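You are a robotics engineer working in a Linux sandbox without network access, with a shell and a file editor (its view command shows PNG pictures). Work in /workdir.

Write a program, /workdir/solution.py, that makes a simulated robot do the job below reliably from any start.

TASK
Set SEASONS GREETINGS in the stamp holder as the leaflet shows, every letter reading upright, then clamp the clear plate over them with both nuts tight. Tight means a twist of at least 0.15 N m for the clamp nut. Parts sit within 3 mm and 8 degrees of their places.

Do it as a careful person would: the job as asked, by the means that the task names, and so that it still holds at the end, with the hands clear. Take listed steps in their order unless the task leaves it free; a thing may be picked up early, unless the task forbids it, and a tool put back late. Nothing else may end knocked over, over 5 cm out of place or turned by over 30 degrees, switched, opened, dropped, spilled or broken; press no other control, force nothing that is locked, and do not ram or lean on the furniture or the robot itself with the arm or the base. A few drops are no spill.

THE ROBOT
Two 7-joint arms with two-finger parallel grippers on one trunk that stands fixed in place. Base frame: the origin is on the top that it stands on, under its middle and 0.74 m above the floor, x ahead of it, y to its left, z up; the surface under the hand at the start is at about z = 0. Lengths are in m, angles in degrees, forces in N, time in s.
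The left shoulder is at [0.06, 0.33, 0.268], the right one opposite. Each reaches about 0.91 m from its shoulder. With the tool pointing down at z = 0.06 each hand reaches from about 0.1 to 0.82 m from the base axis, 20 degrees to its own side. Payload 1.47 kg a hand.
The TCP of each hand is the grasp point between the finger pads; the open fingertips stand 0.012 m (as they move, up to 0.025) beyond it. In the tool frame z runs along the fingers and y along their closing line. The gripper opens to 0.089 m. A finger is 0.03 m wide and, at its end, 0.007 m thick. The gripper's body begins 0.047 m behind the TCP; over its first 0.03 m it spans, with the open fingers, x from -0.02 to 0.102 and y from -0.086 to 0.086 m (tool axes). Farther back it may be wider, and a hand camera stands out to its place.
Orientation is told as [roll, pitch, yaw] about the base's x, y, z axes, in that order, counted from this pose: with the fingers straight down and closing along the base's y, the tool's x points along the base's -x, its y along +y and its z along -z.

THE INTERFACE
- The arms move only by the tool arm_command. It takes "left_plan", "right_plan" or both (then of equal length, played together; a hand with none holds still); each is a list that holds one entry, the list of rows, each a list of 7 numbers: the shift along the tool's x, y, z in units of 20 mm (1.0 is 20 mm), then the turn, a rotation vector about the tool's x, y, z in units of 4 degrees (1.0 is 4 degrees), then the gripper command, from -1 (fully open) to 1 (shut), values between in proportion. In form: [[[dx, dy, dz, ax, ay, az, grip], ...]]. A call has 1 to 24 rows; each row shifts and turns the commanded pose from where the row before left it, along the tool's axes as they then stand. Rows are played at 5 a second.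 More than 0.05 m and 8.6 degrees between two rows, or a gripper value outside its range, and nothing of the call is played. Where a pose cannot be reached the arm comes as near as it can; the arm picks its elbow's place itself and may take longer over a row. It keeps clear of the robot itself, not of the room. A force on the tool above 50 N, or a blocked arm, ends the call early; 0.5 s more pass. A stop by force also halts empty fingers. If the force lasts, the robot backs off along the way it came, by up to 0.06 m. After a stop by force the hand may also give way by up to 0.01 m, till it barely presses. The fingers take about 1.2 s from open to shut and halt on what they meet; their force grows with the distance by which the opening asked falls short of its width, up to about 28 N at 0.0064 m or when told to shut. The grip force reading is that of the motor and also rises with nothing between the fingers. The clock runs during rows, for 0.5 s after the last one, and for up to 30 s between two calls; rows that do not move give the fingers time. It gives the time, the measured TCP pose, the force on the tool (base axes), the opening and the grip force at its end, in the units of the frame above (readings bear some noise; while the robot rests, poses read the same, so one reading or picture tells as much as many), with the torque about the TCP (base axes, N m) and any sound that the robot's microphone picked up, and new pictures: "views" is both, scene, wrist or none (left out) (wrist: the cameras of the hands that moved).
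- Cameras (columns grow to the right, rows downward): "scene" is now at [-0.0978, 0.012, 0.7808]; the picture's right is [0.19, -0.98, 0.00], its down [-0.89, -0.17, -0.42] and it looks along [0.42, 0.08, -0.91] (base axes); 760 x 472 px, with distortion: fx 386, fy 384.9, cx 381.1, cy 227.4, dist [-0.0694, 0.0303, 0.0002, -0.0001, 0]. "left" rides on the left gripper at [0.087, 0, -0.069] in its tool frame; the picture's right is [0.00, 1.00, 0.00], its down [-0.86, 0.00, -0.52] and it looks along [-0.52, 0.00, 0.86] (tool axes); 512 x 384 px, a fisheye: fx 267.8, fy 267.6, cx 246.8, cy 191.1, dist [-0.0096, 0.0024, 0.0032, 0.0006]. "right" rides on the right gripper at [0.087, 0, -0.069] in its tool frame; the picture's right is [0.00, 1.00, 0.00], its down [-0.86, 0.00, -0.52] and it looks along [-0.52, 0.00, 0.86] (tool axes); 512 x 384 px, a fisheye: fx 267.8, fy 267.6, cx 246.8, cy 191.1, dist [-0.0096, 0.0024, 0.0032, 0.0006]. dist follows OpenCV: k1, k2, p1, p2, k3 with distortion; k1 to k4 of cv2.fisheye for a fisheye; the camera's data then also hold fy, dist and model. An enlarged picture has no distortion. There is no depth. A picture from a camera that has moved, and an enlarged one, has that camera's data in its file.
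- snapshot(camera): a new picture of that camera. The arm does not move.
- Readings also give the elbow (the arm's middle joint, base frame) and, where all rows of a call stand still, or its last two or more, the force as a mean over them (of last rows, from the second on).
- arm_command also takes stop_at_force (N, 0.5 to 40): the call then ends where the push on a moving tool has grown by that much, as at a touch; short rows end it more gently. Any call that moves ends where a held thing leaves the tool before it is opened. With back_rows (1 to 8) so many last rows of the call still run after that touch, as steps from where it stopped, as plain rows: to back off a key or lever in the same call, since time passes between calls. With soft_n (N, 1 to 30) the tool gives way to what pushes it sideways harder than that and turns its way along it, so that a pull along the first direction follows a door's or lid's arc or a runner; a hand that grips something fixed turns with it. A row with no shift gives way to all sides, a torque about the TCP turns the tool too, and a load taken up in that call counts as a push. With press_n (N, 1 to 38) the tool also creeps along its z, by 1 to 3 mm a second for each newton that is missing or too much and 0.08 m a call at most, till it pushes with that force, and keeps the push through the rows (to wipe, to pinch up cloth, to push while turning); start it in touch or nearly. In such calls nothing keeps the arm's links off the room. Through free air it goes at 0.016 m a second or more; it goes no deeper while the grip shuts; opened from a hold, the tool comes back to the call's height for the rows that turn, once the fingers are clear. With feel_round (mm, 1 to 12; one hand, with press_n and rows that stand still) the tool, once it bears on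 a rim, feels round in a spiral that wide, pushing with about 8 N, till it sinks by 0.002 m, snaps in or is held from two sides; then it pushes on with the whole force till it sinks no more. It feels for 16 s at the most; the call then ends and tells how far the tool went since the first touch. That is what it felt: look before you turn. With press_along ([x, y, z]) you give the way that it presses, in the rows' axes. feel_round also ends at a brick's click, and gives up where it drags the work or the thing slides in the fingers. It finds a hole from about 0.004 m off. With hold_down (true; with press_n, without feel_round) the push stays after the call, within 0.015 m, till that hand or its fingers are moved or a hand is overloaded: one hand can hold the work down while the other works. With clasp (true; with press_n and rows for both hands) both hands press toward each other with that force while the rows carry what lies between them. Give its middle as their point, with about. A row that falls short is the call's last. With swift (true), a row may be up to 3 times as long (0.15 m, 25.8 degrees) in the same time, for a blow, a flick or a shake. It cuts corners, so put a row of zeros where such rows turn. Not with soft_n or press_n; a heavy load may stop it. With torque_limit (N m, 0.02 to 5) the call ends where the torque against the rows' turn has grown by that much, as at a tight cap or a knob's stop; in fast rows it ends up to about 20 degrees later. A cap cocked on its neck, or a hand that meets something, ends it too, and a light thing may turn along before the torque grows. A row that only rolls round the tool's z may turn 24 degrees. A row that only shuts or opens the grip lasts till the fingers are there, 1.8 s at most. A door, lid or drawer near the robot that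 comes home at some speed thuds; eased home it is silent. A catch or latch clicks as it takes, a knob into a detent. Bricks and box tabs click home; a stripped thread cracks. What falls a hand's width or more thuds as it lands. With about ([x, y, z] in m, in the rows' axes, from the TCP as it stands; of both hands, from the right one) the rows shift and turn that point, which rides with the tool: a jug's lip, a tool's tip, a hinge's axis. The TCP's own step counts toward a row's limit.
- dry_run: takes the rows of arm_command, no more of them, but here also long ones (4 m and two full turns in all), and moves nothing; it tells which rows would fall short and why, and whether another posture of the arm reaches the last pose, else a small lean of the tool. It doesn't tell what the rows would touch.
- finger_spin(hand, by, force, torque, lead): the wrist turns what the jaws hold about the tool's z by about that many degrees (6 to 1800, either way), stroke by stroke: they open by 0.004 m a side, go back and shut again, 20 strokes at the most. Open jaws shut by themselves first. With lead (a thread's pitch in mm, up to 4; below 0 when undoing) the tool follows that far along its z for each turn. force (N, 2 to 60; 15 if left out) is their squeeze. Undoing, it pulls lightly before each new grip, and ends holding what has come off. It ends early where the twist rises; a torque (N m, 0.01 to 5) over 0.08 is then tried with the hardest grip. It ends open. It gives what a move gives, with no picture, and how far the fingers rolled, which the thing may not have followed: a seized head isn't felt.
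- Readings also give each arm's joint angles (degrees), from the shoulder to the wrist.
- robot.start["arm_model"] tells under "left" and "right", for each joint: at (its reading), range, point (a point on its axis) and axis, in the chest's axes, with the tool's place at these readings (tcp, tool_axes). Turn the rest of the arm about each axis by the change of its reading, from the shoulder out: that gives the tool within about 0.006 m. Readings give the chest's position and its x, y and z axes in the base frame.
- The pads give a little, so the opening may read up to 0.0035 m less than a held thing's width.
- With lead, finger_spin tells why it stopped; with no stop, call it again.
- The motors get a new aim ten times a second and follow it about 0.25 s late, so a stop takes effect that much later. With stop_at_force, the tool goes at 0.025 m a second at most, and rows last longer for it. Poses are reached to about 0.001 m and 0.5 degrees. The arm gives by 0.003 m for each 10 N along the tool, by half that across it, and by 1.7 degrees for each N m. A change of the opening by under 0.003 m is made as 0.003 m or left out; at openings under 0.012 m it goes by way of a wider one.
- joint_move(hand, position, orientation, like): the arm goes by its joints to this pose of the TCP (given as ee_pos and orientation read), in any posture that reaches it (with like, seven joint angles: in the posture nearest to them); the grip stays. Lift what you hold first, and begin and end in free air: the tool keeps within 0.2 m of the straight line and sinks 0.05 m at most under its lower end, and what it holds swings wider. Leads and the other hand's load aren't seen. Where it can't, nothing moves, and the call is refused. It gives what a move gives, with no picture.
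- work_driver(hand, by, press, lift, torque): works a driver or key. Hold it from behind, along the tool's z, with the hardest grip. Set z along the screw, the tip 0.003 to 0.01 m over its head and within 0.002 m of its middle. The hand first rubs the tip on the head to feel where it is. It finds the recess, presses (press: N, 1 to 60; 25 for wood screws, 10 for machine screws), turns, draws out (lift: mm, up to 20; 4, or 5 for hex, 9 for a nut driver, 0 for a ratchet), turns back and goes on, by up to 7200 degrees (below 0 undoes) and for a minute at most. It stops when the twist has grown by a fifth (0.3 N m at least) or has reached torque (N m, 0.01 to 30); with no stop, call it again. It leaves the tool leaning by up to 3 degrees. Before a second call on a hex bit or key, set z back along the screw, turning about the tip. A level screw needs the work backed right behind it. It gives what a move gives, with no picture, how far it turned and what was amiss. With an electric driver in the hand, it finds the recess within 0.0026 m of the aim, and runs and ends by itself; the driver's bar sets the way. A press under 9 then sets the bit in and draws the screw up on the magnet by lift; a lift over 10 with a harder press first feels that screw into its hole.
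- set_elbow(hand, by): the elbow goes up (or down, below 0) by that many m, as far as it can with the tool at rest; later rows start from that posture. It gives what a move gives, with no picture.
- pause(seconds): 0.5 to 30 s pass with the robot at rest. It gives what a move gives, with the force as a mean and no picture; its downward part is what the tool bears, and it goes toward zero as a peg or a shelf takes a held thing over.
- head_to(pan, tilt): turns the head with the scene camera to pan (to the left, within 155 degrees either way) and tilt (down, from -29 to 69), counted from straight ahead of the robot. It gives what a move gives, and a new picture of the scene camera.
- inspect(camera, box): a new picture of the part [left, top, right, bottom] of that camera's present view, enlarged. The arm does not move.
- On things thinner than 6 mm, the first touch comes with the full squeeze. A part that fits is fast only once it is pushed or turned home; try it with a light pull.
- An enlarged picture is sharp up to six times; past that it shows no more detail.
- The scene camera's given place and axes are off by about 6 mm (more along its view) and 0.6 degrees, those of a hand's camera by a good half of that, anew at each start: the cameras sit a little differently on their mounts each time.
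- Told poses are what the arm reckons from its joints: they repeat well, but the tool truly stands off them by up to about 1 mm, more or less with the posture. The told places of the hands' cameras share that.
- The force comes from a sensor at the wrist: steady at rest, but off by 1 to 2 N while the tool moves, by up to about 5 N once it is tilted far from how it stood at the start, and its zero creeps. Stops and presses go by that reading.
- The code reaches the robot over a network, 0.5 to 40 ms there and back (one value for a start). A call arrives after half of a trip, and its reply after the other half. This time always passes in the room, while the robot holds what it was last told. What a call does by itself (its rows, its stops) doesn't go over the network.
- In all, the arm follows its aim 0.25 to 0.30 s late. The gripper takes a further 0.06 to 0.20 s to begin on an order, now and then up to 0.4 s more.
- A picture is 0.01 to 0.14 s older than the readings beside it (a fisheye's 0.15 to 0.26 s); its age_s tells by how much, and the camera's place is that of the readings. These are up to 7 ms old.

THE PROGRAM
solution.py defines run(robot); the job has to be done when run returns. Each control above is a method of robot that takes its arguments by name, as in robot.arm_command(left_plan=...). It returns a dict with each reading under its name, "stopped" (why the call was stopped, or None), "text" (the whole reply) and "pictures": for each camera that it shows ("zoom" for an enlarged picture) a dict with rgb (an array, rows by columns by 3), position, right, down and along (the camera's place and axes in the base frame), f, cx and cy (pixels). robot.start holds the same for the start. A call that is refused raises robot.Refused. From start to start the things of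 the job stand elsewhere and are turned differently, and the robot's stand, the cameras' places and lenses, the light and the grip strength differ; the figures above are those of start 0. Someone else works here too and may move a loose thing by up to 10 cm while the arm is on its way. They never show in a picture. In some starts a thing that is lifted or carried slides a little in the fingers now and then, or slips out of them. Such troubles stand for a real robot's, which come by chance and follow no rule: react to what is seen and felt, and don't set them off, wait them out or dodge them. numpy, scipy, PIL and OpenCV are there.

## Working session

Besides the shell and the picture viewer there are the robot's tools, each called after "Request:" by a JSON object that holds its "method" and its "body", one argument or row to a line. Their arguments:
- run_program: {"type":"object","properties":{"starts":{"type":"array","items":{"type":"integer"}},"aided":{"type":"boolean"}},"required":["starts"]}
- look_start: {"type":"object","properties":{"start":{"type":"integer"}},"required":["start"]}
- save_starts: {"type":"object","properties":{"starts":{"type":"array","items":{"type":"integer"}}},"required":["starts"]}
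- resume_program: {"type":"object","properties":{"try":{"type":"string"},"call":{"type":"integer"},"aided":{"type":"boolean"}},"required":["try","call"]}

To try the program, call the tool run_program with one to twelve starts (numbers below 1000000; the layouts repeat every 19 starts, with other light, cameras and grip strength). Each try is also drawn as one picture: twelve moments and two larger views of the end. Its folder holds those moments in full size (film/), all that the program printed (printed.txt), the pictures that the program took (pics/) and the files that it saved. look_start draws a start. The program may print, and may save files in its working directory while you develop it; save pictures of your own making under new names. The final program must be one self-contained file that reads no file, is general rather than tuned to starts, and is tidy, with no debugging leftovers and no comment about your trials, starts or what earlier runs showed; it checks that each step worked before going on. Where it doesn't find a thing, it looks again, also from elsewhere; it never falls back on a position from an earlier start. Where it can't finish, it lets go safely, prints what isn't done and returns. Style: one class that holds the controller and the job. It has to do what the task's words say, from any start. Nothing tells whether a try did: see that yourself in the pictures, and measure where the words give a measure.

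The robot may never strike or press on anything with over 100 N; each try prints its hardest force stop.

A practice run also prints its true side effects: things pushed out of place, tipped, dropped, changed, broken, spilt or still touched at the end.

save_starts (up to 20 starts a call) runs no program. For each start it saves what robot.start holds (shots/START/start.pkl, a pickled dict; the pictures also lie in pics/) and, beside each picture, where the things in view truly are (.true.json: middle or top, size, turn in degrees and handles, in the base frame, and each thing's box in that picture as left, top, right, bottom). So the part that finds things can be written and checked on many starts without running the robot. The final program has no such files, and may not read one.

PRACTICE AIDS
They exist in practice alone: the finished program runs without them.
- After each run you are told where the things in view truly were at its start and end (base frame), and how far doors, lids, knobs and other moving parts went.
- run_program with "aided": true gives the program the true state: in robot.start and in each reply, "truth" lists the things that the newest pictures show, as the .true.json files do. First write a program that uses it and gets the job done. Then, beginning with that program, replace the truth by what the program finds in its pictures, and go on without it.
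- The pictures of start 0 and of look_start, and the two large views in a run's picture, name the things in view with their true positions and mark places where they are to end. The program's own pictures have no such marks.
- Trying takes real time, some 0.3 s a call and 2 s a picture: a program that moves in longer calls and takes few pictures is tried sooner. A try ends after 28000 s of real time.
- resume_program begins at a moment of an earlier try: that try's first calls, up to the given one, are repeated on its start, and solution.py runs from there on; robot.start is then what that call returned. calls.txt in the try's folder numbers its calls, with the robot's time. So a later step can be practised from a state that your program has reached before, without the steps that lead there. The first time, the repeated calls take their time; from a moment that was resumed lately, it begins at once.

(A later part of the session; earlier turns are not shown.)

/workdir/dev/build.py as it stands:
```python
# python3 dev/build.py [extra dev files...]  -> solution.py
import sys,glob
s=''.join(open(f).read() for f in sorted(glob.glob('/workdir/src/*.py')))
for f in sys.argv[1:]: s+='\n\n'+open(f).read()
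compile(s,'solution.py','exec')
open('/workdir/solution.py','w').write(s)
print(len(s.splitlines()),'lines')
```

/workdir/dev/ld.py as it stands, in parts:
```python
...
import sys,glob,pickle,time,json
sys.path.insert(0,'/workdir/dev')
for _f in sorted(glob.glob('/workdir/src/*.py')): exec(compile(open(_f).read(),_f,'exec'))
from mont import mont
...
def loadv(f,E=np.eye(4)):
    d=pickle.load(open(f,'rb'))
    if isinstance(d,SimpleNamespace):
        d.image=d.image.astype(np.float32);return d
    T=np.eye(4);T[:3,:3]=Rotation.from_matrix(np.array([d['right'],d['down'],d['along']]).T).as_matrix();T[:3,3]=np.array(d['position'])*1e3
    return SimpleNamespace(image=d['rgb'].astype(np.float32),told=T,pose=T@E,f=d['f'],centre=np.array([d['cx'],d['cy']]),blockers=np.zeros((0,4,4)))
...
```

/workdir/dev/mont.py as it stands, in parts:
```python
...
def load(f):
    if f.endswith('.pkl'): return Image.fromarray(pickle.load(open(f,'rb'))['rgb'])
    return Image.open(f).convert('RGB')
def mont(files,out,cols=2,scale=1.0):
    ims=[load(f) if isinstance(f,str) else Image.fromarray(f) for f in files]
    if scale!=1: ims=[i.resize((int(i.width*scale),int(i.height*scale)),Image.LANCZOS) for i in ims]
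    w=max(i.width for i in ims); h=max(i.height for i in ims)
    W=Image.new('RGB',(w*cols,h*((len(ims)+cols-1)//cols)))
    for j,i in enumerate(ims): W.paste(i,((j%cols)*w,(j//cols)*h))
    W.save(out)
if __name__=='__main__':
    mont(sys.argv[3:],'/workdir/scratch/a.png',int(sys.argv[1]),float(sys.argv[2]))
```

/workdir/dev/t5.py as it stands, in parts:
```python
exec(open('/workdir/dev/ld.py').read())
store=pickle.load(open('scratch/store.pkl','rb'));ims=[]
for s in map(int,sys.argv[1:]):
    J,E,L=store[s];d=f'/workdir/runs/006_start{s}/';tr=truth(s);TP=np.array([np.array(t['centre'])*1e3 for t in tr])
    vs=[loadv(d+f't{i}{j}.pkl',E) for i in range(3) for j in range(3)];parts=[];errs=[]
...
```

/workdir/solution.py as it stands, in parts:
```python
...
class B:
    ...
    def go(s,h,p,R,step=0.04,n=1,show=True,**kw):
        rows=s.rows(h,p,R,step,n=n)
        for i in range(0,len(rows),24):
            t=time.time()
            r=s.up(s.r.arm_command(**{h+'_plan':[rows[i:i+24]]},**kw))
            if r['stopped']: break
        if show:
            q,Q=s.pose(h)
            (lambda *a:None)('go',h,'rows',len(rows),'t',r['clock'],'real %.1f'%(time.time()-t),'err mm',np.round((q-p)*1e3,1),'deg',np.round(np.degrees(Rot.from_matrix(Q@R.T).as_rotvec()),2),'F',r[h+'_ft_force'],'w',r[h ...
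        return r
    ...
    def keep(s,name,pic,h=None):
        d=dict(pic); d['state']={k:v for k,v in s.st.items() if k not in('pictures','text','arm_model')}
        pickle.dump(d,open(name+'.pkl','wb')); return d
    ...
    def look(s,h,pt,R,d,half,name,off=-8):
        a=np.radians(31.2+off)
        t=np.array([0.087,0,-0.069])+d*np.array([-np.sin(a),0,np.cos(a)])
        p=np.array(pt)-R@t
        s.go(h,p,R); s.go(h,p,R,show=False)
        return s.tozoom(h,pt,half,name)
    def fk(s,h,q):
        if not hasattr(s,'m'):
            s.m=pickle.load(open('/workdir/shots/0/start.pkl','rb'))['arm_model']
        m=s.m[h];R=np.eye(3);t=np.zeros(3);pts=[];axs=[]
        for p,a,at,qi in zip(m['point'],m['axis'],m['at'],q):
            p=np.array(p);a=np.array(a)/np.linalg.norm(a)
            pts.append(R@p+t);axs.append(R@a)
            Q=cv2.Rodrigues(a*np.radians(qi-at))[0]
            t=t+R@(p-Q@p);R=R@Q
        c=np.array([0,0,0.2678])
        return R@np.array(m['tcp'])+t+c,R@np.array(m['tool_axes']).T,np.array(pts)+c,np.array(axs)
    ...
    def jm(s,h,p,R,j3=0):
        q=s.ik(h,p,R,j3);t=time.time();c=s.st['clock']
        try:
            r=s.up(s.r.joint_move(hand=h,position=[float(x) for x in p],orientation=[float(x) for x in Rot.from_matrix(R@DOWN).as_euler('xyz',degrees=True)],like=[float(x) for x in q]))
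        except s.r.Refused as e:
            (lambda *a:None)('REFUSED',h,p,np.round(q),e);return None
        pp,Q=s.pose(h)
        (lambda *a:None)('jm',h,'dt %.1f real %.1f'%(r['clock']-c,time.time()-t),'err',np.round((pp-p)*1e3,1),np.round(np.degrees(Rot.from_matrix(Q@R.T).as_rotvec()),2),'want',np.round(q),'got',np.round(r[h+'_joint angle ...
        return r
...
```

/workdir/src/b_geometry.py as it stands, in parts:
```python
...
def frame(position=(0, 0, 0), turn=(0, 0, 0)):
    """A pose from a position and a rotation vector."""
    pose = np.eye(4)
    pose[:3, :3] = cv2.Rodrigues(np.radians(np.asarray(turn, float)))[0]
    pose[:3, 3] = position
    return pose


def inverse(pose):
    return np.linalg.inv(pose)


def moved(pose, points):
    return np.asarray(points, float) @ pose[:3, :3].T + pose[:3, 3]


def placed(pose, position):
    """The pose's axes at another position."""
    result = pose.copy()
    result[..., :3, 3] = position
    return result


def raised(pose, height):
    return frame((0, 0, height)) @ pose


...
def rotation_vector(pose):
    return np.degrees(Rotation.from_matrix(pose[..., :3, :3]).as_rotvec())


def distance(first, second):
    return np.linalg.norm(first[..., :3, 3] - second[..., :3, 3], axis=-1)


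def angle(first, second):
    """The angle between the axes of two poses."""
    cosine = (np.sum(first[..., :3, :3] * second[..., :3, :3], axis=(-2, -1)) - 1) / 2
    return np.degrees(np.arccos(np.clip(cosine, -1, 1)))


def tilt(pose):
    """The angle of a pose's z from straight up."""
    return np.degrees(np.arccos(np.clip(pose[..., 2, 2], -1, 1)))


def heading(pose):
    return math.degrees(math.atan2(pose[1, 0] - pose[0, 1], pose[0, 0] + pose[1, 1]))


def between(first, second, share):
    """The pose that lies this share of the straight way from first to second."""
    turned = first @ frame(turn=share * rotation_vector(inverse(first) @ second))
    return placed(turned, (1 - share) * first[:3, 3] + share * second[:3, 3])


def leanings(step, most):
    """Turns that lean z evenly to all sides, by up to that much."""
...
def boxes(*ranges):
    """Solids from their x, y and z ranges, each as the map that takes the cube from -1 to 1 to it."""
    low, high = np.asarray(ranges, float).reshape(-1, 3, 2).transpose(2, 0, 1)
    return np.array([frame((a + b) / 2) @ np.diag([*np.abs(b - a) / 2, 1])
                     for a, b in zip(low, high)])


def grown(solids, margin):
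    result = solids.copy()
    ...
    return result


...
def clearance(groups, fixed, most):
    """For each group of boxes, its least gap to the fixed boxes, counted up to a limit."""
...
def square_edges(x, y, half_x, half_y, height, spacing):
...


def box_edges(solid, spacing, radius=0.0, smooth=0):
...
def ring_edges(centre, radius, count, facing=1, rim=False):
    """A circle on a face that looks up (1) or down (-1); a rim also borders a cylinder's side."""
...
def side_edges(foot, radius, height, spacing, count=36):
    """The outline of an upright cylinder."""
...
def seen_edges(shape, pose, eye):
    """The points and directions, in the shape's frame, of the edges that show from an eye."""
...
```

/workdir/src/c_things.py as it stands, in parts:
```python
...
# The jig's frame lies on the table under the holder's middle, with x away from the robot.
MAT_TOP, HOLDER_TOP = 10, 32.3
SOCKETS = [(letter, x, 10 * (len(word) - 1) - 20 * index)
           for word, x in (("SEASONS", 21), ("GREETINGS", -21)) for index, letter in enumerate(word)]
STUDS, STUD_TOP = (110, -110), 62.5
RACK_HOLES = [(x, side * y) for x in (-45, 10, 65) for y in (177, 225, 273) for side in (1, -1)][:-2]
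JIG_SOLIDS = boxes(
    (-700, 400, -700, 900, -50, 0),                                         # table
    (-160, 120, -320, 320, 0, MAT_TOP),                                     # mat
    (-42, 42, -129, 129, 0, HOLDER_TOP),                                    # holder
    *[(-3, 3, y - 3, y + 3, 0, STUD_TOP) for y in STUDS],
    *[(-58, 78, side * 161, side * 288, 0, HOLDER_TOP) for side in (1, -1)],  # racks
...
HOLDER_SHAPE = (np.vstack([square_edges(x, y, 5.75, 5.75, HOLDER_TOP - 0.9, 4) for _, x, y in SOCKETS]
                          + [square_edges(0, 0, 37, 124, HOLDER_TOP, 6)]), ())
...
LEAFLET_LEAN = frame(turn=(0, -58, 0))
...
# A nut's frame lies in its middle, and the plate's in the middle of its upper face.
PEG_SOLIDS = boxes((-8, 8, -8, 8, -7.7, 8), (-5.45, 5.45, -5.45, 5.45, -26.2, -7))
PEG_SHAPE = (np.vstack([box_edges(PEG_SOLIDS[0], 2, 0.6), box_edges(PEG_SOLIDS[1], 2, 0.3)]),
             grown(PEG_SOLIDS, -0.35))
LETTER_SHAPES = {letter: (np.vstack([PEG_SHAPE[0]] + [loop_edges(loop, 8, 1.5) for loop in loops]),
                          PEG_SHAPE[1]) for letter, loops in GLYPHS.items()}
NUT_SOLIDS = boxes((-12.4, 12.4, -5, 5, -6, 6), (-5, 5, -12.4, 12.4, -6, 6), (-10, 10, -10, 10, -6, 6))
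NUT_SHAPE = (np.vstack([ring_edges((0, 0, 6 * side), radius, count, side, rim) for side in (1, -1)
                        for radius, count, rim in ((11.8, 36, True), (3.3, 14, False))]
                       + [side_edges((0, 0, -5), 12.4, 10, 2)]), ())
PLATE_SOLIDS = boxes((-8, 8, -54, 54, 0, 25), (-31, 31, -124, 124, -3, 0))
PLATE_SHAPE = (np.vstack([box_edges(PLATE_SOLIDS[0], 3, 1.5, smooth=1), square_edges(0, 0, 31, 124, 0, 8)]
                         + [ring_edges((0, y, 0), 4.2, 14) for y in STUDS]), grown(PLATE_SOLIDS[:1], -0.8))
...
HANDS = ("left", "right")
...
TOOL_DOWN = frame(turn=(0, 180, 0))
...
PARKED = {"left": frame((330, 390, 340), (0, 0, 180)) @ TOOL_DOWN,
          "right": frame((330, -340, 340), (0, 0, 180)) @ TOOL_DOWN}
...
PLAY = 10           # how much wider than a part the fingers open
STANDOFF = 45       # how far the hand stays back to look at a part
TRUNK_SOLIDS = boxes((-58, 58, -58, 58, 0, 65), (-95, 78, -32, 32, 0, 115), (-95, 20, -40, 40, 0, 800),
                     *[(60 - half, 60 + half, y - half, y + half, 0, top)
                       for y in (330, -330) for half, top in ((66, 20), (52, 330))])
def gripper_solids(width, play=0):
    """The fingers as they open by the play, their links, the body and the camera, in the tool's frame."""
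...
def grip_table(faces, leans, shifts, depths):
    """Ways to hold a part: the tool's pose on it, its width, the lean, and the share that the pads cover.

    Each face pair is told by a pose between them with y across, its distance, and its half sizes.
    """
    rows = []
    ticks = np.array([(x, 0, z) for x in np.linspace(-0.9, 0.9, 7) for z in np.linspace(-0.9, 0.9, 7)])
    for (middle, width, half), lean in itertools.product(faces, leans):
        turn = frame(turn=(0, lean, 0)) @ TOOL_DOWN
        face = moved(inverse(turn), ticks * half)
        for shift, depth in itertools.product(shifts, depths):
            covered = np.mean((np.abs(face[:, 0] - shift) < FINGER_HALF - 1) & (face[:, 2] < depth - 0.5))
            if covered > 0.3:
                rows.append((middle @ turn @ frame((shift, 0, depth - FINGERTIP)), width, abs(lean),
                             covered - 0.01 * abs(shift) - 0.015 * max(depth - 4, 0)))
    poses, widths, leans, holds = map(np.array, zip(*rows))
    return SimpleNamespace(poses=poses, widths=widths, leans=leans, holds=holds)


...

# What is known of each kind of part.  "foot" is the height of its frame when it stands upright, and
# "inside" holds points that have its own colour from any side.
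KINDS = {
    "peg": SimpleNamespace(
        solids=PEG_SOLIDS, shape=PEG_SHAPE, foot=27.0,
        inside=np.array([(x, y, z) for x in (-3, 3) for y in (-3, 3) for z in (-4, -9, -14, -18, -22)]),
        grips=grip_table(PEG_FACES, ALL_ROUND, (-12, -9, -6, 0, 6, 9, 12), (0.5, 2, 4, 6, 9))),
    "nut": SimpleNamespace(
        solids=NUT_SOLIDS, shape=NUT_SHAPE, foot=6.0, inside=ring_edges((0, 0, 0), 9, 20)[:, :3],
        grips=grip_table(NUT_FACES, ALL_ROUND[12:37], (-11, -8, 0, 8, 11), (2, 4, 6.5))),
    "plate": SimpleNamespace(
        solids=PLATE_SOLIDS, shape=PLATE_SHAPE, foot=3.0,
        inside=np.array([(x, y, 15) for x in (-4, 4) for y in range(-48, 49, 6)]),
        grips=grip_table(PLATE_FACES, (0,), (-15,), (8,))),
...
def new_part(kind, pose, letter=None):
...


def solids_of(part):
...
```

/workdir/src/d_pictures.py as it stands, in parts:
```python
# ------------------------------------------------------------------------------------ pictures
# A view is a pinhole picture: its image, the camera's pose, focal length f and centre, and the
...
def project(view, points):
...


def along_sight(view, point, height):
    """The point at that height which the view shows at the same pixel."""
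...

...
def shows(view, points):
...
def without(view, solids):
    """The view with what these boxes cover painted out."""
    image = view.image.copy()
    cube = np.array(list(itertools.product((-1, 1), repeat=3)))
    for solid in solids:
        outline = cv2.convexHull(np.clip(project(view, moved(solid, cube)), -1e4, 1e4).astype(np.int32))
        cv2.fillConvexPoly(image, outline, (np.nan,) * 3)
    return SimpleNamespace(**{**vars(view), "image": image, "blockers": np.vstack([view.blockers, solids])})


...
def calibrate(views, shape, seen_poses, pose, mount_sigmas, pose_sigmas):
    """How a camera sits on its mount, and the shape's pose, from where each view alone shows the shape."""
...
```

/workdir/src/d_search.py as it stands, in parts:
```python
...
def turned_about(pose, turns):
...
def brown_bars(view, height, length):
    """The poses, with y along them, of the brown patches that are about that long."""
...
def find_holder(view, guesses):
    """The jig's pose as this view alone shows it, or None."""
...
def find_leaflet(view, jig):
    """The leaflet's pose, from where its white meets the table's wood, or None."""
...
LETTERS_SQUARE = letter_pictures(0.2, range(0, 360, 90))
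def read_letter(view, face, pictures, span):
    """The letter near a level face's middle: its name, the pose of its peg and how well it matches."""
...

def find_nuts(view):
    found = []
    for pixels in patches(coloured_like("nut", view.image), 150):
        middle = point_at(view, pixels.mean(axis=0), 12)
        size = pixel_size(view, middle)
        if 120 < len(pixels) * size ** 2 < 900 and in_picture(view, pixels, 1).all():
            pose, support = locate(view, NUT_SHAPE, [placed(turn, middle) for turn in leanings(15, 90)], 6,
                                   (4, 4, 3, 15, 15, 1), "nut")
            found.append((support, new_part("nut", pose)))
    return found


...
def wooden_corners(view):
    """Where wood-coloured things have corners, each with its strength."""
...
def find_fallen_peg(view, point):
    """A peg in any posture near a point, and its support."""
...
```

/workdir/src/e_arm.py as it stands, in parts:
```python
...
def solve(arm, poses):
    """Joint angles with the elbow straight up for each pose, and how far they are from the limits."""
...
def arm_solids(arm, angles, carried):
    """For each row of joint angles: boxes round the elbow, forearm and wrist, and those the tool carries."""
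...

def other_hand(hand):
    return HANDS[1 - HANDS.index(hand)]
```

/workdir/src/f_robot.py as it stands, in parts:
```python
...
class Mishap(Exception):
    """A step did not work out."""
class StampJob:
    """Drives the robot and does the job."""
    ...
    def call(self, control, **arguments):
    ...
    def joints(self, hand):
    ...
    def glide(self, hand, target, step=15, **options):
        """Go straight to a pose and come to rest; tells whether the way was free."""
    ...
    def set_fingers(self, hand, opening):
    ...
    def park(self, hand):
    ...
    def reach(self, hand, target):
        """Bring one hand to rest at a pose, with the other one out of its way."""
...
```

```bash
cd /workdir; python3 - <<'E'
s=open('/workdir/src/c_things.py').read()
s=s.replace('''    """Ways to hold a part: the tool's pose on it, its width, the lean, and the share that the pads cover.
''','''    """Ways to hold a part: the tool's pose on it, its width, the lean, and how well the pads cover it.
''')
s=s.replace('''    for (middle, width, half), lean in itertools.product(faces, leans):''','''    for family, ((middle, width, half), lean) in enumerate(itertools.product(faces, leans)):''')
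s=s.replace('''                             covered - 0.01 * abs(shift) - 0.015 * max(depth - 4, 0)))
    poses, widths, leans, holds = map(np.array, zip(*rows))
    return SimpleNamespace(poses=poses, widths=widths, leans=leans, holds=holds)''','''                             covered - 0.01 * abs(shift) - 0.015 * max(depth - 4, 0), family))
    return SimpleNamespace(**dict(zip(("poses", "widths", "leans", "holds", "families"), map(np.array, zip(*rows)))))''')
s=s.replace('''# What is known of each kind of part.  "foot" is the height of its frame when it stands upright, and
# "inside" holds points that have its own colour from any side.''','''# What is known of each kind of part.  "foot" is the height of its frame when it stands upright,
# "entry" how far it sinks into its place, "field" half the width of a picture of it, "seats" where
# the jig may hold it, and "inside" holds points that have its own colour from any side.''')
s=s.replace('''        solids=PEG_SOLIDS, shape=PEG_SHAPE, foot=27.0,
''','''        solids=PEG_SOLIDS, shape=PEG_SHAPE, foot=27.0, entry=HOLDER_TOP + 27 - PEG_SEAT, field=40,
        seats=np.array([(*place[-2:], PEG_SEAT) for place in SOCKETS + RACK_HOLES]),
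''')
s=s.replace('''        solids=NUT_SOLIDS, shape=NUT_SHAPE, foot=6.0, inside=ring_edges((0, 0, 0), 9, 20)[:, :3],
''','''        solids=NUT_SOLIDS, shape=NUT_SHAPE, foot=6.0, entry=STUD_TOP + 6 - NUT_SEAT, field=40,
        seats=np.array([(0, y, NUT_SEAT) for y in STUDS]), inside=ring_edges((0, 0, 0), 9, 20)[:, :3],
''')
s=s.replace('''        solids=PLATE_SOLIDS, shape=PLATE_SHAPE, foot=3.0,
''','''        solids=PLATE_SOLIDS, shape=PLATE_SHAPE, foot=3.0, entry=STUD_TOP + 3 - PLATE_SEAT, field=100,
        seats=np.array([(0, 0, PLATE_SEAT)]),
''')
s=s.replace('''MAT_TOP, HOLDER_TOP = 10, 32.3
''','''MAT_TOP, HOLDER_TOP = 10, 32.3
PEG_SEAT, PLATE_SEAT, NUT_SEAT = 41.0, 52.0, 58.0
''')
s=s.rstrip('\n')+'''


def corners_of(solids):
    cube = np.array([(*corner, 1) for corner in itertools.product((-1, 1), repeat=3)])
    return (cube @ solids.transpose(0, 2, 1))[..., :3]


# Where the parts belong in the jig's frame, in the leaflet's order.
PLACES = ([new_part("peg", frame((x, y, PEG_SEAT)), letter) for letter, x, y in SOCKETS]
          + [new_part("plate", frame((0, 0, PLATE_SEAT)))]
          + [new_part("nut", frame((0, y, NUT_SEAT))) for y in STUDS])


def right_turns(place):
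    """The turns about z that leave a part looking the same."""
    if place.kind == "nut":
        return range(0, 360, 15)
    return (0, 180) if place.letter in (None, "I", "N", "O") else (0,)


def floor_under(jig, point):
    """The height of the table, mat, holder or rack under a point."""
    inside = np.abs(inverse(jig @ JIG_SOLIDS) @ np.append(point, 1))[:, :2].max(axis=1) < 1
    return max((JIG_SOLIDS[:, 2, 2] + JIG_SOLIDS[:, 2, 3])[inside], default=0.0)


'''
open('/workdir/src/c_things.py','w').write(s)

s=open('/workdir/src/d_pictures.py').read()
s=s.replace('''    cube = np.array(list(itertools.product((-1, 1), repeat=3)))
    for solid in solids:
        outline = cv2.convexHull(np.clip(project(view, moved(solid, cube)), -1e4, 1e4).astype(np.int32))''','''    for corners in corners_of(solids):
        outline = cv2.convexHull(np.clip(project(view, corners), -1e4, 1e4).astype(np.int32))''')
open('/workdir/src/d_pictures.py','w').write(s)

s=open('/workdir/src/d_search.py').read()
s=s.replace('''            pose, support = locate(view, NUT_SHAPE, [placed(turn, middle) for turn in leanings(15, 90)], 6,
                                   (4, 4, 3, 15, 15, 1), "nut")
''','''            pose, support = find_nut(view, middle)
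''')
s=s.replace('''def find_nuts(view):''','''def find_nut(view, point):
    """A nut in any posture near a point, and its support."""
    return locate(view, NUT_SHAPE, [placed(turn, point) for turn in leanings(10, 90)], 10,
                  (4, 4, 3, 15, 15, 15), "nut", count=10)


def find_nuts(view):''')
s=s.rstrip('\n')+'''


def rested(view, jig, part, most):
    """A part's pose, moved along the line of sight by no more than that till it rests on something."""
    pose, centre = part.pose, part.pose[:3, 3]
    if tilt(pose) < 8:
        for seat in moved(jig, KINDS[part.kind].seats):
            point = along_sight(view, centre, seat[2])
            if np.linalg.norm(point - seat) < 5 and abs(seat[2] - centre[2]) < most:
                return placed(pose, point)
    lowest = corners_of(solids_of(part))[..., 2].min()
    for level in (HOLDER_TOP, MAT_TOP, 0):
        point = along_sight(view, centre, centre[2] - lowest + level)
        if abs(floor_under(jig, point) - level) < 0.5 and abs(level - lowest) < most:
            return placed(pose, point)
    return pose


'''
open('/workdir/src/d_search.py','w').write(s)

s=open('/workdir/src/b_geometry.py').read()
s=s.replace('''def between(first''','''def levelled(pose):
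    return frame(pose[:3, 3], (0, 0, heading(pose)))


def between(first''')
open('/workdir/src/b_geometry.py','w').write(s)

s=open('/workdir/src/c_things.py').read()
s=s.replace('''(-5.45, 5.45, -5.45, 5.45, -26.2, -7))
PEG_SHAPE = (np.vstack([box_edges(PEG_SOLIDS[0], 2, 0.6), box_edges(PEG_SOLIDS[1], 2, 0.3)]),
             grown(PEG_SOLIDS, -0.35))''','''(-5.45, 5.45, -5.45, 5.45, -26.2, -7),
                   (-5, 5, -5, 5, -27, -26))
PEG_SHAPE = (np.vstack([box_edges(PEG_SOLIDS[0], 2, 0.6), box_edges(PEG_SOLIDS[1], 2, 0.3)]),
             grown(PEG_SOLIDS[:2], -0.35))''')
open('/workdir/src/c_things.py','w').write(s)
E
cat > src/g_survey.py <<'E'

    # ---- getting to know the table

    def prepare(self):
        """Find the holder and the leaflet, and use the holder to calibrate the cameras."""
        for hand in HANDS:
            self.park(hand)
        for pan, down in ((0, 62), (15, 55), (-15, 55), (0, 69)):
            self.lenses = {**self.lenses, **self.call("head_to", pan=pan, tilt=down)["pictures"]}
            wide = self.look("scene", np.array([370, 0, 0]), 400)
            seen = find_holder(wide, brown_bars(wide, HOLDER_TOP, 248))
            if seen is not None:
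                break
        else:
            raise Mishap("the holder is not in sight")
        self.jig = levelled(placed(seen, along_sight(wide, seen[:3, 3], 0)))
        self.note_leaflet(wide)
        self.jig = between(*(self.calibrate_hand(hand) for hand in HANDS), 0.5)
        self.park_both()
        view = self.look("scene", moved(self.jig, (0, 0, HOLDER_TOP)), 190)
        seen = find_holder(view, [self.jig])
        if seen is None:
            raise Mishap("the head camera has lost the holder")
        mount, _ = calibrate([view], HOLDER_SHAPE, [seen], self.jig, (5, 5, 8, 0.6, 0.6, 0.6), (0.01,) * 6)
        self.mounts["scene"] = self.mounts["scene"] @ mount
        self.note_leaflet(self.look("scene", np.array([370, 0, 0]), 400))

    def park_both(self):
        for hand in sorted(HANDS, key=lambda hand: self.tool(hand)[2, 3]):
            self.park(hand)

    def note_leaflet(self, view):
        view.blockers = view.blockers[:0]
        self.leaflet = find_leaflet(view, self.jig)
        if self.leaflet is None:
            raise Mishap("the leaflet is not in sight")

    def calibrate_hand(self, hand):
        """Find how a hand's camera sits on it; gives the jig's pose as that hand sees it."""
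        self.set_fingers(hand, 16 + PLAY)
        views, seen = [], []
        for yaw, shift in itertools.product((90, -90), (-70, 20)):
            self.reach(hand, self.jig @ frame((0, 0, 170), (0, 0, yaw)) @ TOOL_DOWN @ frame((shift, 0, 0)))
            views.append(self.look(hand, moved(self.jig, (0, 0, HOLDER_TOP)), 125))
            seen.append(find_holder(views[-1], [self.jig]))
        if any(pose is None for pose in seen):
            raise Mishap(f"the {hand} camera does not show the holder")
        mount, jig = calibrate(views, HOLDER_SHAPE, seen, self.jig, (5, 5, 5, 0.6, 0.6, 0.6), (9, 9, 0.01, 0.01, 0.01, 3))
        self.mounts[hand] = self.mounts[hand] @ mount
        return jig

    def missing(self, kind):
        return sum(place.kind == kind for place in PLACES) - sum(part.kind == kind for part in self.parts)

    def occupant(self, place, slack=1.0):
        """The part that sits in a place the right way, or None."""
        goal = self.jig @ place.pose
        turns = (0, 180) if place.letter == "S" else right_turns(place)
        for part in self.parts:
            if ((part.kind, part.letter) == (place.kind, place.letter) and distance(part.pose, goal) < 2.5 * slack
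                    and min(angle(part.pose, pose) for pose in turned_about(goal, turns)) < 8 * slack):
                return part
        return None

    def note(self, view, part):
        """Add a part that a view shows, unless it is known already."""
        part.pose = rested(view, self.jig, part, 60)
        rivals = [other for other in self.parts if other.kind == part.kind]
        if self.missing(part.kind) and all(distance(part.pose, other.pose) > 11 for other in rivals):
            self.parts.append(part)

    def doubt(self, pose):
        return 0.1 * sum(np.linalg.norm(pose[:2, 3] - point[:2]) < 20 for point in self.doubted_points)

    def note_parts(self, views):
        """Add the parts that these views show clearly; gives the likely ones that they show less well."""
        found = [(support - self.doubt(part.pose), view, part) for view in views
                 for finder in (find_standing_pegs, find_nuts, find_plates) for support, part in finder(view)]
        for support, view, part in sorted(found, key=lambda entry: -entry[0]):
            if support > 0.5:
                self.note(view, part)
        tried, corners = [], None
        while self.missing("peg") and len(tried) < 14:
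            if corners is None:
                known = [solids_of(part)[:1 if part.kind == "plate" else 3] for part in self.parts]
                known = grown(np.vstack(known + [self.jig @ JIG_SOLIDS[[7, 8]]]), 1)
                corners = sorted(((strength, index, point, rest) for index, rest in
                                  enumerate(without(view, known) for view in views)
                                  for strength, point in wooden_corners(rest)), key=lambda entry: entry[0])
            if not corners:
                break
            _, index, point, rest = corners.pop()
            if not any(index == other and np.linalg.norm(point - spot) < 8 for other, spot in tried):
                tried.append((index, point))
                pose, support = find_fallen_peg(rest, point)
                found.append((support - self.doubt(pose), rest, new_part("peg", pose)))
                if found[-1][0] > 0.72:
                    self.note(*found[-1][1:])
                    corners = None
        return found

    def batches_of_views(self):
        """Views of the mat, then of the table round it, then from the hands into the head's blind spots."""
        for xs, ys in (((130, 315, 500), (-320, 0, 320)), ((-40, 680), (-320, 0, 320)), ((130, 315, 500), (-570, 600))):
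            yield [self.look("scene", np.array([x, y, MAT_TOP]), 190) for x in xs for y in ys]
        for hand, side in zip(HANDS, (1, -1)):
            views = []
            for x, y, yaw in ((230, 60, 180), (290, 230, 180), (300, 380, 180), (420, 270, 0), (420, 90, 0)):
                tool = frame((x, side * y, 210), (0, 0, yaw + side * 20)) @ TOOL_DOWN
                try:
                    self.reach(hand, tool)
                except Mishap:
                    continue
                views.append(self.look(hand, moved(tool, (-60, 0, 190)), 130))
            yield views

    def survey(self):
        """Find the loose parts, looking farther afield while some are missing."""
        self.parts = [part for part in self.parts if part.fixed]
        self.park_both()
        found = []
        for views in self.batches_of_views():
            found += self.note_parts(views)
            if not any(map(self.missing, KINDS)):
                return
        for support, view, part in sorted(found, key=lambda entry: -entry[0]):
            if support > 0.35:
                self.note(view, part)
E
cat > src/h_plan.py <<'E'

    # ---- planning

    def free_spots(self, part):
        """Some roomy spots on the mat, well apart from one another."""
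        spots = np.array([self.jig @ frame((x, y, MAT_TOP)) for x in range(-135, 100, 10) for y in range(-295, 296, 10)])
        room = clearance((spots @ boxes((-8, 8, -8, 8, 0, 35)))[:, None], np.delete(self.obstacles(part), [
            len(TRUNK_SOLIDS), len(TRUNK_SOLIDS) + 1], axis=0), 32)
        nearest = np.min([np.linalg.norm(spots[:, :2, 3] - arm.points[0, :2], axis=1) for arm in self.arms.values()], axis=0)
        merit = room - 0.01 * distance(spots, part.pose) - 0.3 * np.maximum(280 - nearest, 0)
        merit[room < 14] = -np.inf
        chosen = []
        while len(chosen) < 8 and np.isfinite(merit.max()):
            chosen.append(spots[np.argmax(merit)])
            merit[distance(spots, chosen[-1]) < 70] = -np.inf
        return chosen

    def plan(self, part, goals, most_lean=180):
        """The best hand, grip and goal to take a part to one of some poses, or None."""
        table, obstacles, goals = KINDS[part.kind].grips, self.obstacles(part), np.array(goals)
        picks = part.pose @ table.poses
        grips = np.flatnonzero((tilt(picks) > 110) & (table.leans <= most_lean))
        merit = table.holds[grips] + grip_merit(picks[grips], table.widths[grips], obstacles)
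        for failed in self.failed_grips:
            merit -= 0.3 * ((distance(picks[grips], failed) < 15) & (angle(picks[grips], failed) < 20))
        merit += 0.2 * np.any([angle(picks[grips], self.tool(hand)) < 12 for hand in HANDS], axis=0)
        chosen = varied_best(merit, table.families[grips], 6000 // max(len(goals), 1))
        grips, merit = np.repeat(grips[chosen], len(goals)), np.repeat(merit[chosen], len(goals))
        if not len(grips):
            return None
        goals = np.tile(goals, (len(chosen), 1, 1))
        puts = goals @ table.poses[grips]
        merit += grip_merit(puts, table.widths[grips], obstacles)
        best, found = -np.inf, None
        order = np.argsort(-merit)[:np.isfinite(merit).sum()]
        for start in range(0, len(order), 250):
            batch = order[start:start + 250]
            for hand in HANDS:
                total = merit[batch] + self.arm_merit(hand, picks[grips[batch]], puts[batch], obstacles)
                if total.max() > best:
                    best, index = total.max(), batch[np.argmax(total)]
                    found = SimpleNamespace(part=part, hand=hand, grip=table.poses[grips[index]],
                                            width=table.widths[grips[index]], goal=goals[index], place=None)
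            if found is not None:
                break
        return found

    def arm_merit(self, hand, picks, puts, obstacles):
        """How well an arm gets to these pairs of tool poses."""
        arm, other = self.arms[hand], self.arms[other_hand(hand)]
        parked = arm_solids(other, solve(other, PARKED[other_hand(hand)][None])[0], gripper_solids(40))[0]
        back = frame((0, 0, -STANDOFF))
        angles, slack = solve(arm, np.vstack([picks @ back, picks, raised(puts, 60), puts]))
        room = clearance(arm_solids(arm, angles, gripper_solids(0)[-3:]), np.vstack([obstacles, parked]), 5)
        angles, slack, room = angles.reshape(4, -1, 7), slack.reshape(4, -1).min(axis=0), room.reshape(4, -1).min(axis=0)
        turns = np.abs(np.diff([np.tile(self.joints(hand), (len(picks), 1)), *angles], axis=0)).max(axis=2)
        merit = 0.005 * np.minimum(slack, 25) - 0.0005 * turns.sum(axis=0)
        return np.where((slack > 5) & (room > 3) & (turns[1] < 40) & (turns[3] < 40), merit, -np.inf)

    def plan_aside(self, part, upright_only=False):
        """A plan that sets a part down on a free spot: upright if it can be done, else lying."""
        spots = [pose for spot in self.free_spots(part) for pose in turned_about(spot, range(0, 360, 30))]
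        plan = self.plan(part, [raised(spot, KINDS[part.kind].foot) for spot in spots])
        if plan is None and part.kind == "peg" and not upright_only:
            lying = turned_about(frame((9, 0, 8), (0, 90, 0)), range(0, 360, 90))
            plan = self.plan(part, [spot @ pose for spot in spots for pose in lying])
        return plan

    def plan_for(self, place):
        """The next move that brings a fitting part nearer to a place."""
        goals = turned_about(self.jig @ place.pose, right_turns(place))
        loose = [part for part in self.parts if not part.fixed]
        for part in loose:
            if part.kind == "peg" and distance(part.pose, goals[0]) < 14:
                return self.plan_aside(part)
        fitting = [part for part in loose if part.kind == place.kind and part.letter in (place.letter, None)]
        fitting.sort(key=lambda part: (part.letter is None, tilt(part.pose) > 8, min(
            distance(part.pose, self.tool(hand)) for hand in HANDS)))
        for part in fitting:
            plan = self.plan(part, goals, most_lean=1)
            if plan is not None:
                plan.place = place
                return plan
            if part.kind != "plate" and (plan := self.plan_aside(part)) is not None:
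                return plan
        for part in fitting:
            for other in sorted(loose, key=lambda other: distance(other.pose, part.pose))[1:4]:
                if other.kind != "plate" and (plan := self.plan_aside(other)) is not None:
                    return plan
        return None
E
python3 - <<'E'
s=open('/workdir/src/e_arm.py').read()
s=s.replace('''def other_hand(hand):''','''def grip_merit(tools, widths, obstacles):
    """How good these tool poses are to grip or let go at: upright and with room to spare is best."""
    room = np.full(len(tools), -1.0)
    for width in np.unique(widths):
        chosen = (widths == width) & (tilt(tools) > 110)
        room[chosen] = clearance(tools[chosen, None] @ gripper_solids(width, PLAY), obstacles, 4)
    return np.where(room > 1.2, 0.12 * room - 0.003 * (180 - tilt(tools)), -np.inf)


def varied_best(merit, families, count):
    """The indices of so many of the best, taking from each family in turn."""
    order = np.lexsort((-merit, families))
    order = order[np.isfinite(merit[order])]
    rank = np.arange(len(order)) - np.searchsorted(families[order], families[order])
    return order[np.lexsort((-merit[order], rank))][:count]


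def other_hand(hand):''')
open('/workdir/src/e_arm.py','w').write(s)
E
cat > src/i_handle.py <<'E'

    # ---- handling parts

    def measure(self, hand, part):
        """Look at a part from close by and correct what is known of it."""
        kind = KINDS[part.kind]
        middle = corners_of(solids_of(part)[:2]).mean(axis=(0, 1))
        view = self.look(hand, middle, kind.field, part)
        shape = LETTER_SHAPES.get(part.letter, kind.shape)
        turns = (0, -2, 2) if part.kind == "plate" else (0, -8, 8)
        pose, support = locate(view, shape, turned_about(part.pose, turns), 12, (4, 4, 3, 6, 6, 6), part.kind, count=3)
        if support < 0.65 and part.kind != "plate":
            again = (find_nut if part.kind == "nut" else find_fallen_peg)(view, middle)
            pose, support = max((pose, support), again, key=lambda fit: fit[1])
        if support < 0.5:
            self.doubted_points.append(middle)
            raise Mishap(f"a {part.kind} is not where it was seen")
        if part.kind == "nut" and tilt(pose) > 90:
            pose = pose @ frame(turn=(180, 0, 0))
        part.pose = pose
        if tilt(pose) < 5 and part.kind != "plate":
            part.pose = levelled(pose)
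            if part.kind == "peg":
                part.letter, part.pose, _ = read_letter(view, raised(part.pose, 8), LETTERS_SQUARE, 4)
        if part.kind != "plate":
            part.pose = rested(view, self.jig, part, 2.5)
        if tilt(part.pose) < 0.5:
            part.pose, _ = fit_shape(view, LETTER_SHAPES.get(part.letter, kind.shape), part.pose, (0.8, 0.6),
                                     (1, 1, 0.1, 0.1, 0.1, 3))

    def pick(self, plan):
        hand, part = plan.hand, plan.part
        target = part.pose @ plan.grip
        self.failed_grips.append(target)
        if not (self.glide(hand, target @ frame((0, 0, -22)))
                and self.glide(hand, target, step=4, stop_at_force=5)):
            raise Mishap(f"the fingers met something on their way to a {part.kind}")
        self.held = SimpleNamespace(hand=hand, part=part, grip=inverse(part.pose) @ self.tool(hand), width=plan.width)
        self.set_fingers(hand, 0)
        self.check_hold()
        self.failed_grips.pop()
        self.glide(hand, raised(self.tool(hand), 45))
        self.check_hold()

    def check_hold(self):
        if not -4.5 < self.width(self.held.hand) - self.held.width < 2:
            raise Mishap(f"the {self.held.part.kind} is not between the fingers")

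    def holder_shape(self):
        """The holder's edges with those of the letters that are set."""
        heads = [square_edges(*place.pose[:2, 3], 7.6, 7.6, PEG_SEAT + 7.9, 4) for place in PLACES[:len(SOCKETS)]
                 if self.occupant(place) is not None]
        studs = [side_edges((0, y, PLATE_SEAT + 1), 3, STUD_TOP - PLATE_SEAT - 2, 1) for y in STUDS]
        return np.vstack([HOLDER_SHAPE[0], *heads, *studs]), ()

    def sight_held(self, goal, in_holder):
        """Measure how the held part sits in the fingers; gives the goal as the same picture shows it."""
        hand, part = self.held.hand, self.held.part
        kind, tool = KINDS[part.kind], self.tool(hand)
        expected = tool @ inverse(self.held.grip)
        view = self.look(hand, (expected[:3, 3] + goal[:3, 3]) / 2, kind.field + 15, part)
        poses = [placed(frame(turn=turn * tool[:3, 1]) @ expected, expected[:3, 3]) for turn in range(-30, 31, 6)]
        shape = LETTER_SHAPES.get(part.letter, kind.shape)
        sigmas = (1, 0.4, 1, 0.6, 4, 0.6)
        pose, support = fit_shape(view, shape, expected, (1.5, 1, 0.7, 0.5), sigmas, axes=tool)
        if support < 0.6:
            again = locate(view, shape, poses, 10, (4, 0.4, 4, 0.6, 15, 0.6), part.kind, anchor=expected, axes=tool)
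            pose, support = max((pose, support), again, key=lambda fit: fit[1])
        if support < 0.35:
            raise Mishap(f"the {part.kind} can't be made out in the fingers")
        self.held.grip = inverse(pose) @ tool
        if not in_holder:
            return goal
        view.blockers = np.vstack([view.blockers, grown(pose @ kind.solids[:1 if part.kind == "plate" else 3], 0.5)])
        jig, support = fit_shape(view, self.holder_shape(), self.jig, (2.5, 1.8, 1.2, 0.8, 0.6), (2, 2, 0.6, 0.05, 0.05, 0.3))
        if support < 0.1:
            raise Mishap("the holder can't be made out")
        return jig @ inverse(self.jig) @ goal

    def put(self, plan):
        hand, part = plan.hand, plan.part
        entry = KINDS[part.kind].entry if plan.place else 0
        for _ in range(3):
            self.reach(hand, raised(plan.goal, entry + 24) @ self.held.grip)
            self.check_hold()
            before = self.held.grip
            goal = self.sight_held(plan.goal, plan.place is not None)
            if distance(before, self.held.grip) < 2.5 and angle(before, self.held.grip) < 4:
                break
        self.glide(hand, raised(goal, entry + 4) @ self.held.grip)
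        self.glide(hand, raised(goal, -1.5) @ self.held.grip, step=2, stop_at_force=4)
        part.pose = self.tool(hand) @ inverse(self.held.grip)
        if plan.place and part.pose[2, 3] - goal[2, 3] > entry - 5:
            raise Mishap(f"the {part.kind} does not go in")
        self.let_go()
        part.pose = goal
        self.measure(hand, part)

    def let_go(self):
        hand, width = self.held.hand, self.held.width
        self.held = None
        self.set_fingers(hand, width + PLAY)
        self.glide(hand, self.tool(hand) @ frame((0, 0, -STANDOFF)))

    def fill(self, place):
        """Bring a fitting part into a place, by as many moves as it takes."""
        measured = None
        for _ in range(30):
            part = self.occupant(place)
            if part is not None:
                part.fixed = True
                return
            plan = self.plan_for(place)
            if plan is None:
                raise Mishap(f"no {place.letter or place.kind} can be taken")
            lookout = plan.part.pose @ plan.grip @ frame((0, 0, -STANDOFF))
            tool = self.tool(plan.hand)
            if abs(self.openings[plan.hand] - plan.width - PLAY) > 1:
                self.set_fingers(plan.hand, plan.width + PLAY)
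            if plan.part is measured and distance(tool, lookout) < 20 and angle(tool, lookout) < 20:
                measured = None
                self.pick(plan)
                self.put(plan)
            else:
                self.reach(plan.hand, lookout)
                self.measure(plan.hand, plan.part)
                measured = plan.part
        raise Mishap(f"no {place.letter or place.kind} came into its place")
E
cat > dev/tail.py <<'E'
# ---- development only
import time as _time, pickle as _pickle, json as _json, os as _os
np.set_printoptions(precision=2, suppress=True, linewidth=200)
_LOG = open('log.txt', 'w'); _N = [0]; _T0 = _time.time(); _JOB = [None]; _VIEWS = {}
def log(*a):
    j = _JOB[0]
    print('%6.1f' % (j.reading['clock'] if j else 0), '%5.0f' % (_time.time() - _T0), 'c%d' % _N[0], *a, file=_LOG, flush=True)
def ps(p): return '%s %s' % (np.round(p[:3, 3], 2), np.round(rotation_vector(p), 1))
def _wrap(name, after=None, before=None):
    f = getattr(StampJob, name, None)
    if f is None: return
    def g(self, *a, **k):
        _JOB[0] = self
        if before: before(self, *a, **k)
        try: r = f(self, *a, **k)
        except Mishap as e:
            if not getattr(e, 'told', 0): log('MISHAP in', name, e); e.told = 1
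            raise
        if after: after(self, r, *a, **k)
        return r
    setattr(StampJob, name, g)
def _call(self, r, control, **k):
    _N[0] += 1
    if r.get('stopped'): log('  stopped', control, r['stopped'], [self.reading[h + '_ft_force'] for h in HANDS])
    if control not in ('arm_command', 'inspect', 'joint_move', 'head_to', 'pause') or any(w in r['text'] for w in ('thud', 'crack', 'click', 'heard')): log('  text', r['text'][:600].replace('\n', ' | '))
    if r.get('truth'): self._truth = r['truth']
_wrap('call', _call)
def _look(self, v, camera, *a, **k):
    v.id = _N[0]
    _pickle.dump(SimpleNamespace(**{**vars(v), 'image': cv2.imencode('.jpg', v.image.astype(np.uint8), [1, 97])[1], 'camera': camera, 'tool': self.tool(camera) if camera in HANDS else None, 'jig': self.jig}), open('v%04d.pkl' % _N[0], 'wb'))
_wrap('look', _look)
def _glide(self, r, hand, target, **k):
    log('  glide', hand, 'err', np.round((self.tool(hand) - target)[:3, 3], 1), np.round(rotation_vector(self.tool(hand) @ inverse(target)), 1), 'z %.1f' % self.tool(hand)[2, 3], 'F', self.reading[hand + '_ft_force'], 'w %.1f' % self.width(hand), '' if r else 'STOP')
_wrap('glide', _glide)
_wrap('travel', lambda self, r, hand, t: log('  travel', hand, np.round(t[:3, 3]), np.round(self.joints(hand))))
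def _near(self, pose):
    tr = getattr(self, '_truth', None) or []
    if isinstance(tr, dict): tr = tr.get('things', [])
    c = moved(pose, (0, 0, -9.5))
    t = min(tr, key=lambda t: np.linalg.norm(np.array(t['centre']) * 1e3 - c), default=None)
    return '' if t is None else 'truth %s d%s yaw %s tilt %s' % (t['name'][-1], np.round(c - np.array(t['centre']) * 1e3, 1), t.get('yaw'), t.get('tilt'))
_wrap('measure', lambda self, r, hand, part: log('measure', part.kind, part.letter, ps(part.pose), 'tilt %.0f' % tilt(part.pose), _near(self, part.pose) if part.kind == 'peg' else ''))
_wrap('sight_held', lambda self, r, goal, *a: log('held', 'shift', ps(inverse(self.held.grip) @ self._g0), 'goal', np.round((r - goal)[:3, 3], 2), _near(self, self.tool(self.held.hand) @ inverse(self.held.grip))), lambda self, *a: setattr(self, '_g0', self.held.grip))
def _plan(self, p, place):
    log('plan', place.letter or place.kind, None if p is None else (p.hand, p.part.letter, np.round(p.part.pose[:3, 3]).tolist(), 'tilt %.0f/%.0f' % (180 - tilt(p.part.pose @ p.grip), 180 - tilt(p.goal @ p.grip)), np.round(inverse(p.grip)[:3, 3], 1).tolist(), 'FINAL' if p.place else ('aside', np.round(p.goal[:3, 3]).tolist(), round(float(tilt(p.goal))))))
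_wrap('plan_for', _plan)
_wrap('calibrate_hand', lambda self, r, hand: log('calib', hand, ps(self.mounts[hand]), 'jig', ps(r)))
_wrap('prepare', lambda self, r: log('prepared', ps(self.mounts['scene']), 'leaflet', ps(inverse(self.jig) @ self.leaflet @ inverse(LEAFLET_LEAN))))
_wrap('survey', lambda self, r: log('survey', ' '.join('%s(%.0f,%.0f,%.0f%s)' % (p.letter or p.kind, *p.pose[:3, 3], ' t%.0f' % tilt(p.pose) if tilt(p.pose) > 5 else '') for p in self.parts if not p.fixed)))
for _n in ('pick', 'put', 'fill', 'reach'): _wrap(_n)
_fit, _locate, _depth = fit_shape, locate, [0]
def _record(name, view, shape, r):
    if not _depth[0] and getattr(view, 'id', None) and view.image.shape[1] < 700:
        log('   ', name, 'v%d' % view.id, 'sup %.2f' % r[1], ps(r[0]))
        pts = seen_edges(shape, r[0], view.pose[:3, 3])[0]; pts = moved(r[0], pts)
        _pickle.dump((view.id, project(view, pts[shows(view, pts)]).astype(np.float32), r[1]), open('fits.pkl', 'ab'))
def fit_shape(view, shape, *a, **k):
    r = _fit(view, shape, *a, **k); _record('fit', view, shape, r); return r
def locate(view, shape, *a, **k):
    _depth[0] += 1
    try: r = _locate(view, shape, *a, **k)
    finally: _depth[0] -= 1
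    _record('locate', view, shape, r); return r
_init = StampJob.__init__
def _init2(self, robot):
    if 'arm_model' not in robot.start or len(robot.start.get('pictures') or {}) < 3:
        st = _pickle.load(open('/workdir/shots/0/start.pkl', 'rb'))
        class R:
            start = {**st, **{k: v for k, v in robot.pause(seconds=0.5).items() if k != 'pictures'}}
            def __getattr__(s, n): return getattr(robot, n)
        return _init(self, R())
    _init(self, robot)
StampJob.__init__ = _init2
E
cat > dev/x1.py <<'E'
def run(robot):
    job = StampJob(robot)
    try:
        job.prepare(); job.survey()
        for place in PLACES[:4]: job.fill(place)
    except Mishap as e: print(e)
E
cat > dev/sv.py <<'E'
# python3 dev/sv.py RUNDIR cols scale id id ...   -> scratch/a.png with fits drawn (id:  plain picture with 'n' suffix)
import sys,pickle,cv2,numpy as np,glob
sys.path.insert(0,'/workdir/dev')
from mont import mont
d=glob.glob('/workdir/runs/'+sys.argv[1]+'*')[0];fits=[]
try:
    f=open(d+'/fits.pkl','rb')
    while 1: fits.append(pickle.load(f))
except Exception: pass
ims=[];z=float(sys.argv[3])
for a in sys.argv[4:]:
    i=int(a.rstrip('n'));v=pickle.load(open(d+'/v%04d.pkl'%i,'rb'));im=cv2.resize(cv2.imdecode(v.image,1),None,fx=z,fy=z,interpolation=cv2.INTER_AREA if z<1 else cv2.INTER_CUBIC)
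    if not a.endswith('n'):
        for k,(j,px,s) in enumerate([f for f in fits if f[0]==i][-2:]):
            for u in px: cv2.circle(im,tuple(int(x) for x in ((u+.5)*z-.5)*16),14,[(0,255,0),(255,0,255)][k],-1,cv2.LINE_AA,4)
    cv2.putText(im,str(i),(3,14),0,.5,(255,255,0),1);ims.append(im)
mont(ims,'/workdir/scratch/a.png',int(sys.argv[2]))
E
python3 - <<'E'
s=open('/workdir/dev/ld.py').read()
s=s.replace('''    if isinstance(d,SimpleNamespace):
        d.image=d.image.astype(np.float32);return d''','''    if isinstance(d,SimpleNamespace):
        d.image=cv2.imdecode(d.image,1).astype(np.float32);return d''')
open('/workdir/dev/ld.py','w').write(s.replace("for _f in sorted(glob.glob('/workdir/src/*.py')): exec(compile(open(_f).read(),_f,'exec'))","exec(compile(''.join(open(_f).read() for _f in sorted(glob.glob('/workdir/src/*.py'))),'src','exec'))"))
E
python3 dev/build.py dev/tail.py dev/x1.py && cd scratch && time python3 -c "exec(open('../solution.py').read())"
```

```text
1450 lines
real	0m1.049s
user	0m1.033s
sys	0m0.076s
```

Request:
{"method": "run_program", "body": {
  "starts": [0],
  "aided": true
}}

```text
start 0: the program ran to its end; ended at 142 s after 108 calls; force stops 0; side effects: none; picture: runs/008_start0/film.png
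truly, at the start (base frame, m): peg letter s middle [0.399, 0.128, 0.028], turned -3.0 degrees; peg letter e middle [0.293, 0.307, 0.028], turned 160.0 degrees; peg letter a middle [0.233, -0.286, 0.028], turned 174.0 degrees; peg letter s middle [0.405, 0.187, 0.032], turned -90.0 degrees; peg letter o middle [0.306, -0.309, 0.028], turned 4.0 degrees; peg letter n middle [0.442, -0.265, 0.028], turned 29.0 degrees; peg letter s middle [0.445, -0.21, 0.028], turned -90.0 degrees; peg letter g middle [0.231, 0.303, 0.028], turned -90.0 degrees; peg letter r middle [0.423, -0.043, 0.028], turned 175.0 degrees; peg letter e middle [0.374, -0.301, 0.028], turned -45.0 degrees; peg letter e middle [0.371, 0.329, 0.028], turned -65.0 degrees; peg letter t middle [0.405, 0.235, 0.032], turned -180.0 degrees; peg letter i middle [0.259, -0.03, 0.028], turned -91.0 degrees; peg letter n middle [0.441, 0.272, 0.028], turned 37.0 degrees; peg letter g middle [0.254, -0.151, 0.028], turned -65.0 degrees; peg letter s middle [0.28, -0.101, 0.028], turned -173.0 degrees
truly, at the end (base frame, m): peg letter s middle [0.362, 0.011, 0.031], turned -90.0 degrees; peg letter e middle [0.361, 0.05, 0.031], turned -89.0 degrees; peg letter a middle [0.361, 0.03, 0.031], turned -90.0 degrees; peg letter s middle [0.405, 0.187, 0.032], turned -90.0 degrees; peg letter o middle [0.306, -0.309, 0.028], turned 4.0 degrees; peg letter n middle [0.442, -0.265, 0.028], turned 29.0 degrees; peg letter s middle [0.361, 0.071, 0.031], turned -90.0 degrees; peg letter g middle [0.231, 0.303, 0.028], turned -90.0 degrees; peg letter r middle [0.423, -0.043, 0.028], turned 175.0 degrees; peg letter e middle [0.374, -0.301, 0.028], turned -45.0 degrees; peg letter e middle [0.371, 0.329, 0.028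], turned -65.0 degrees; peg letter t middle [0.405, 0.235, 0.032], turned -180.0 degrees; peg letter i middle [0.259, -0.03, 0.028], turned -91.0 degrees; peg letter n middle [0.441, 0.272, 0.028], turned 37.0 degrees; peg letter g middle [0.254, -0.151, 0.028], turned -65.0 degrees; peg letter s middle [0.28, -0.101, 0.028], turned -173.0 degrees
```

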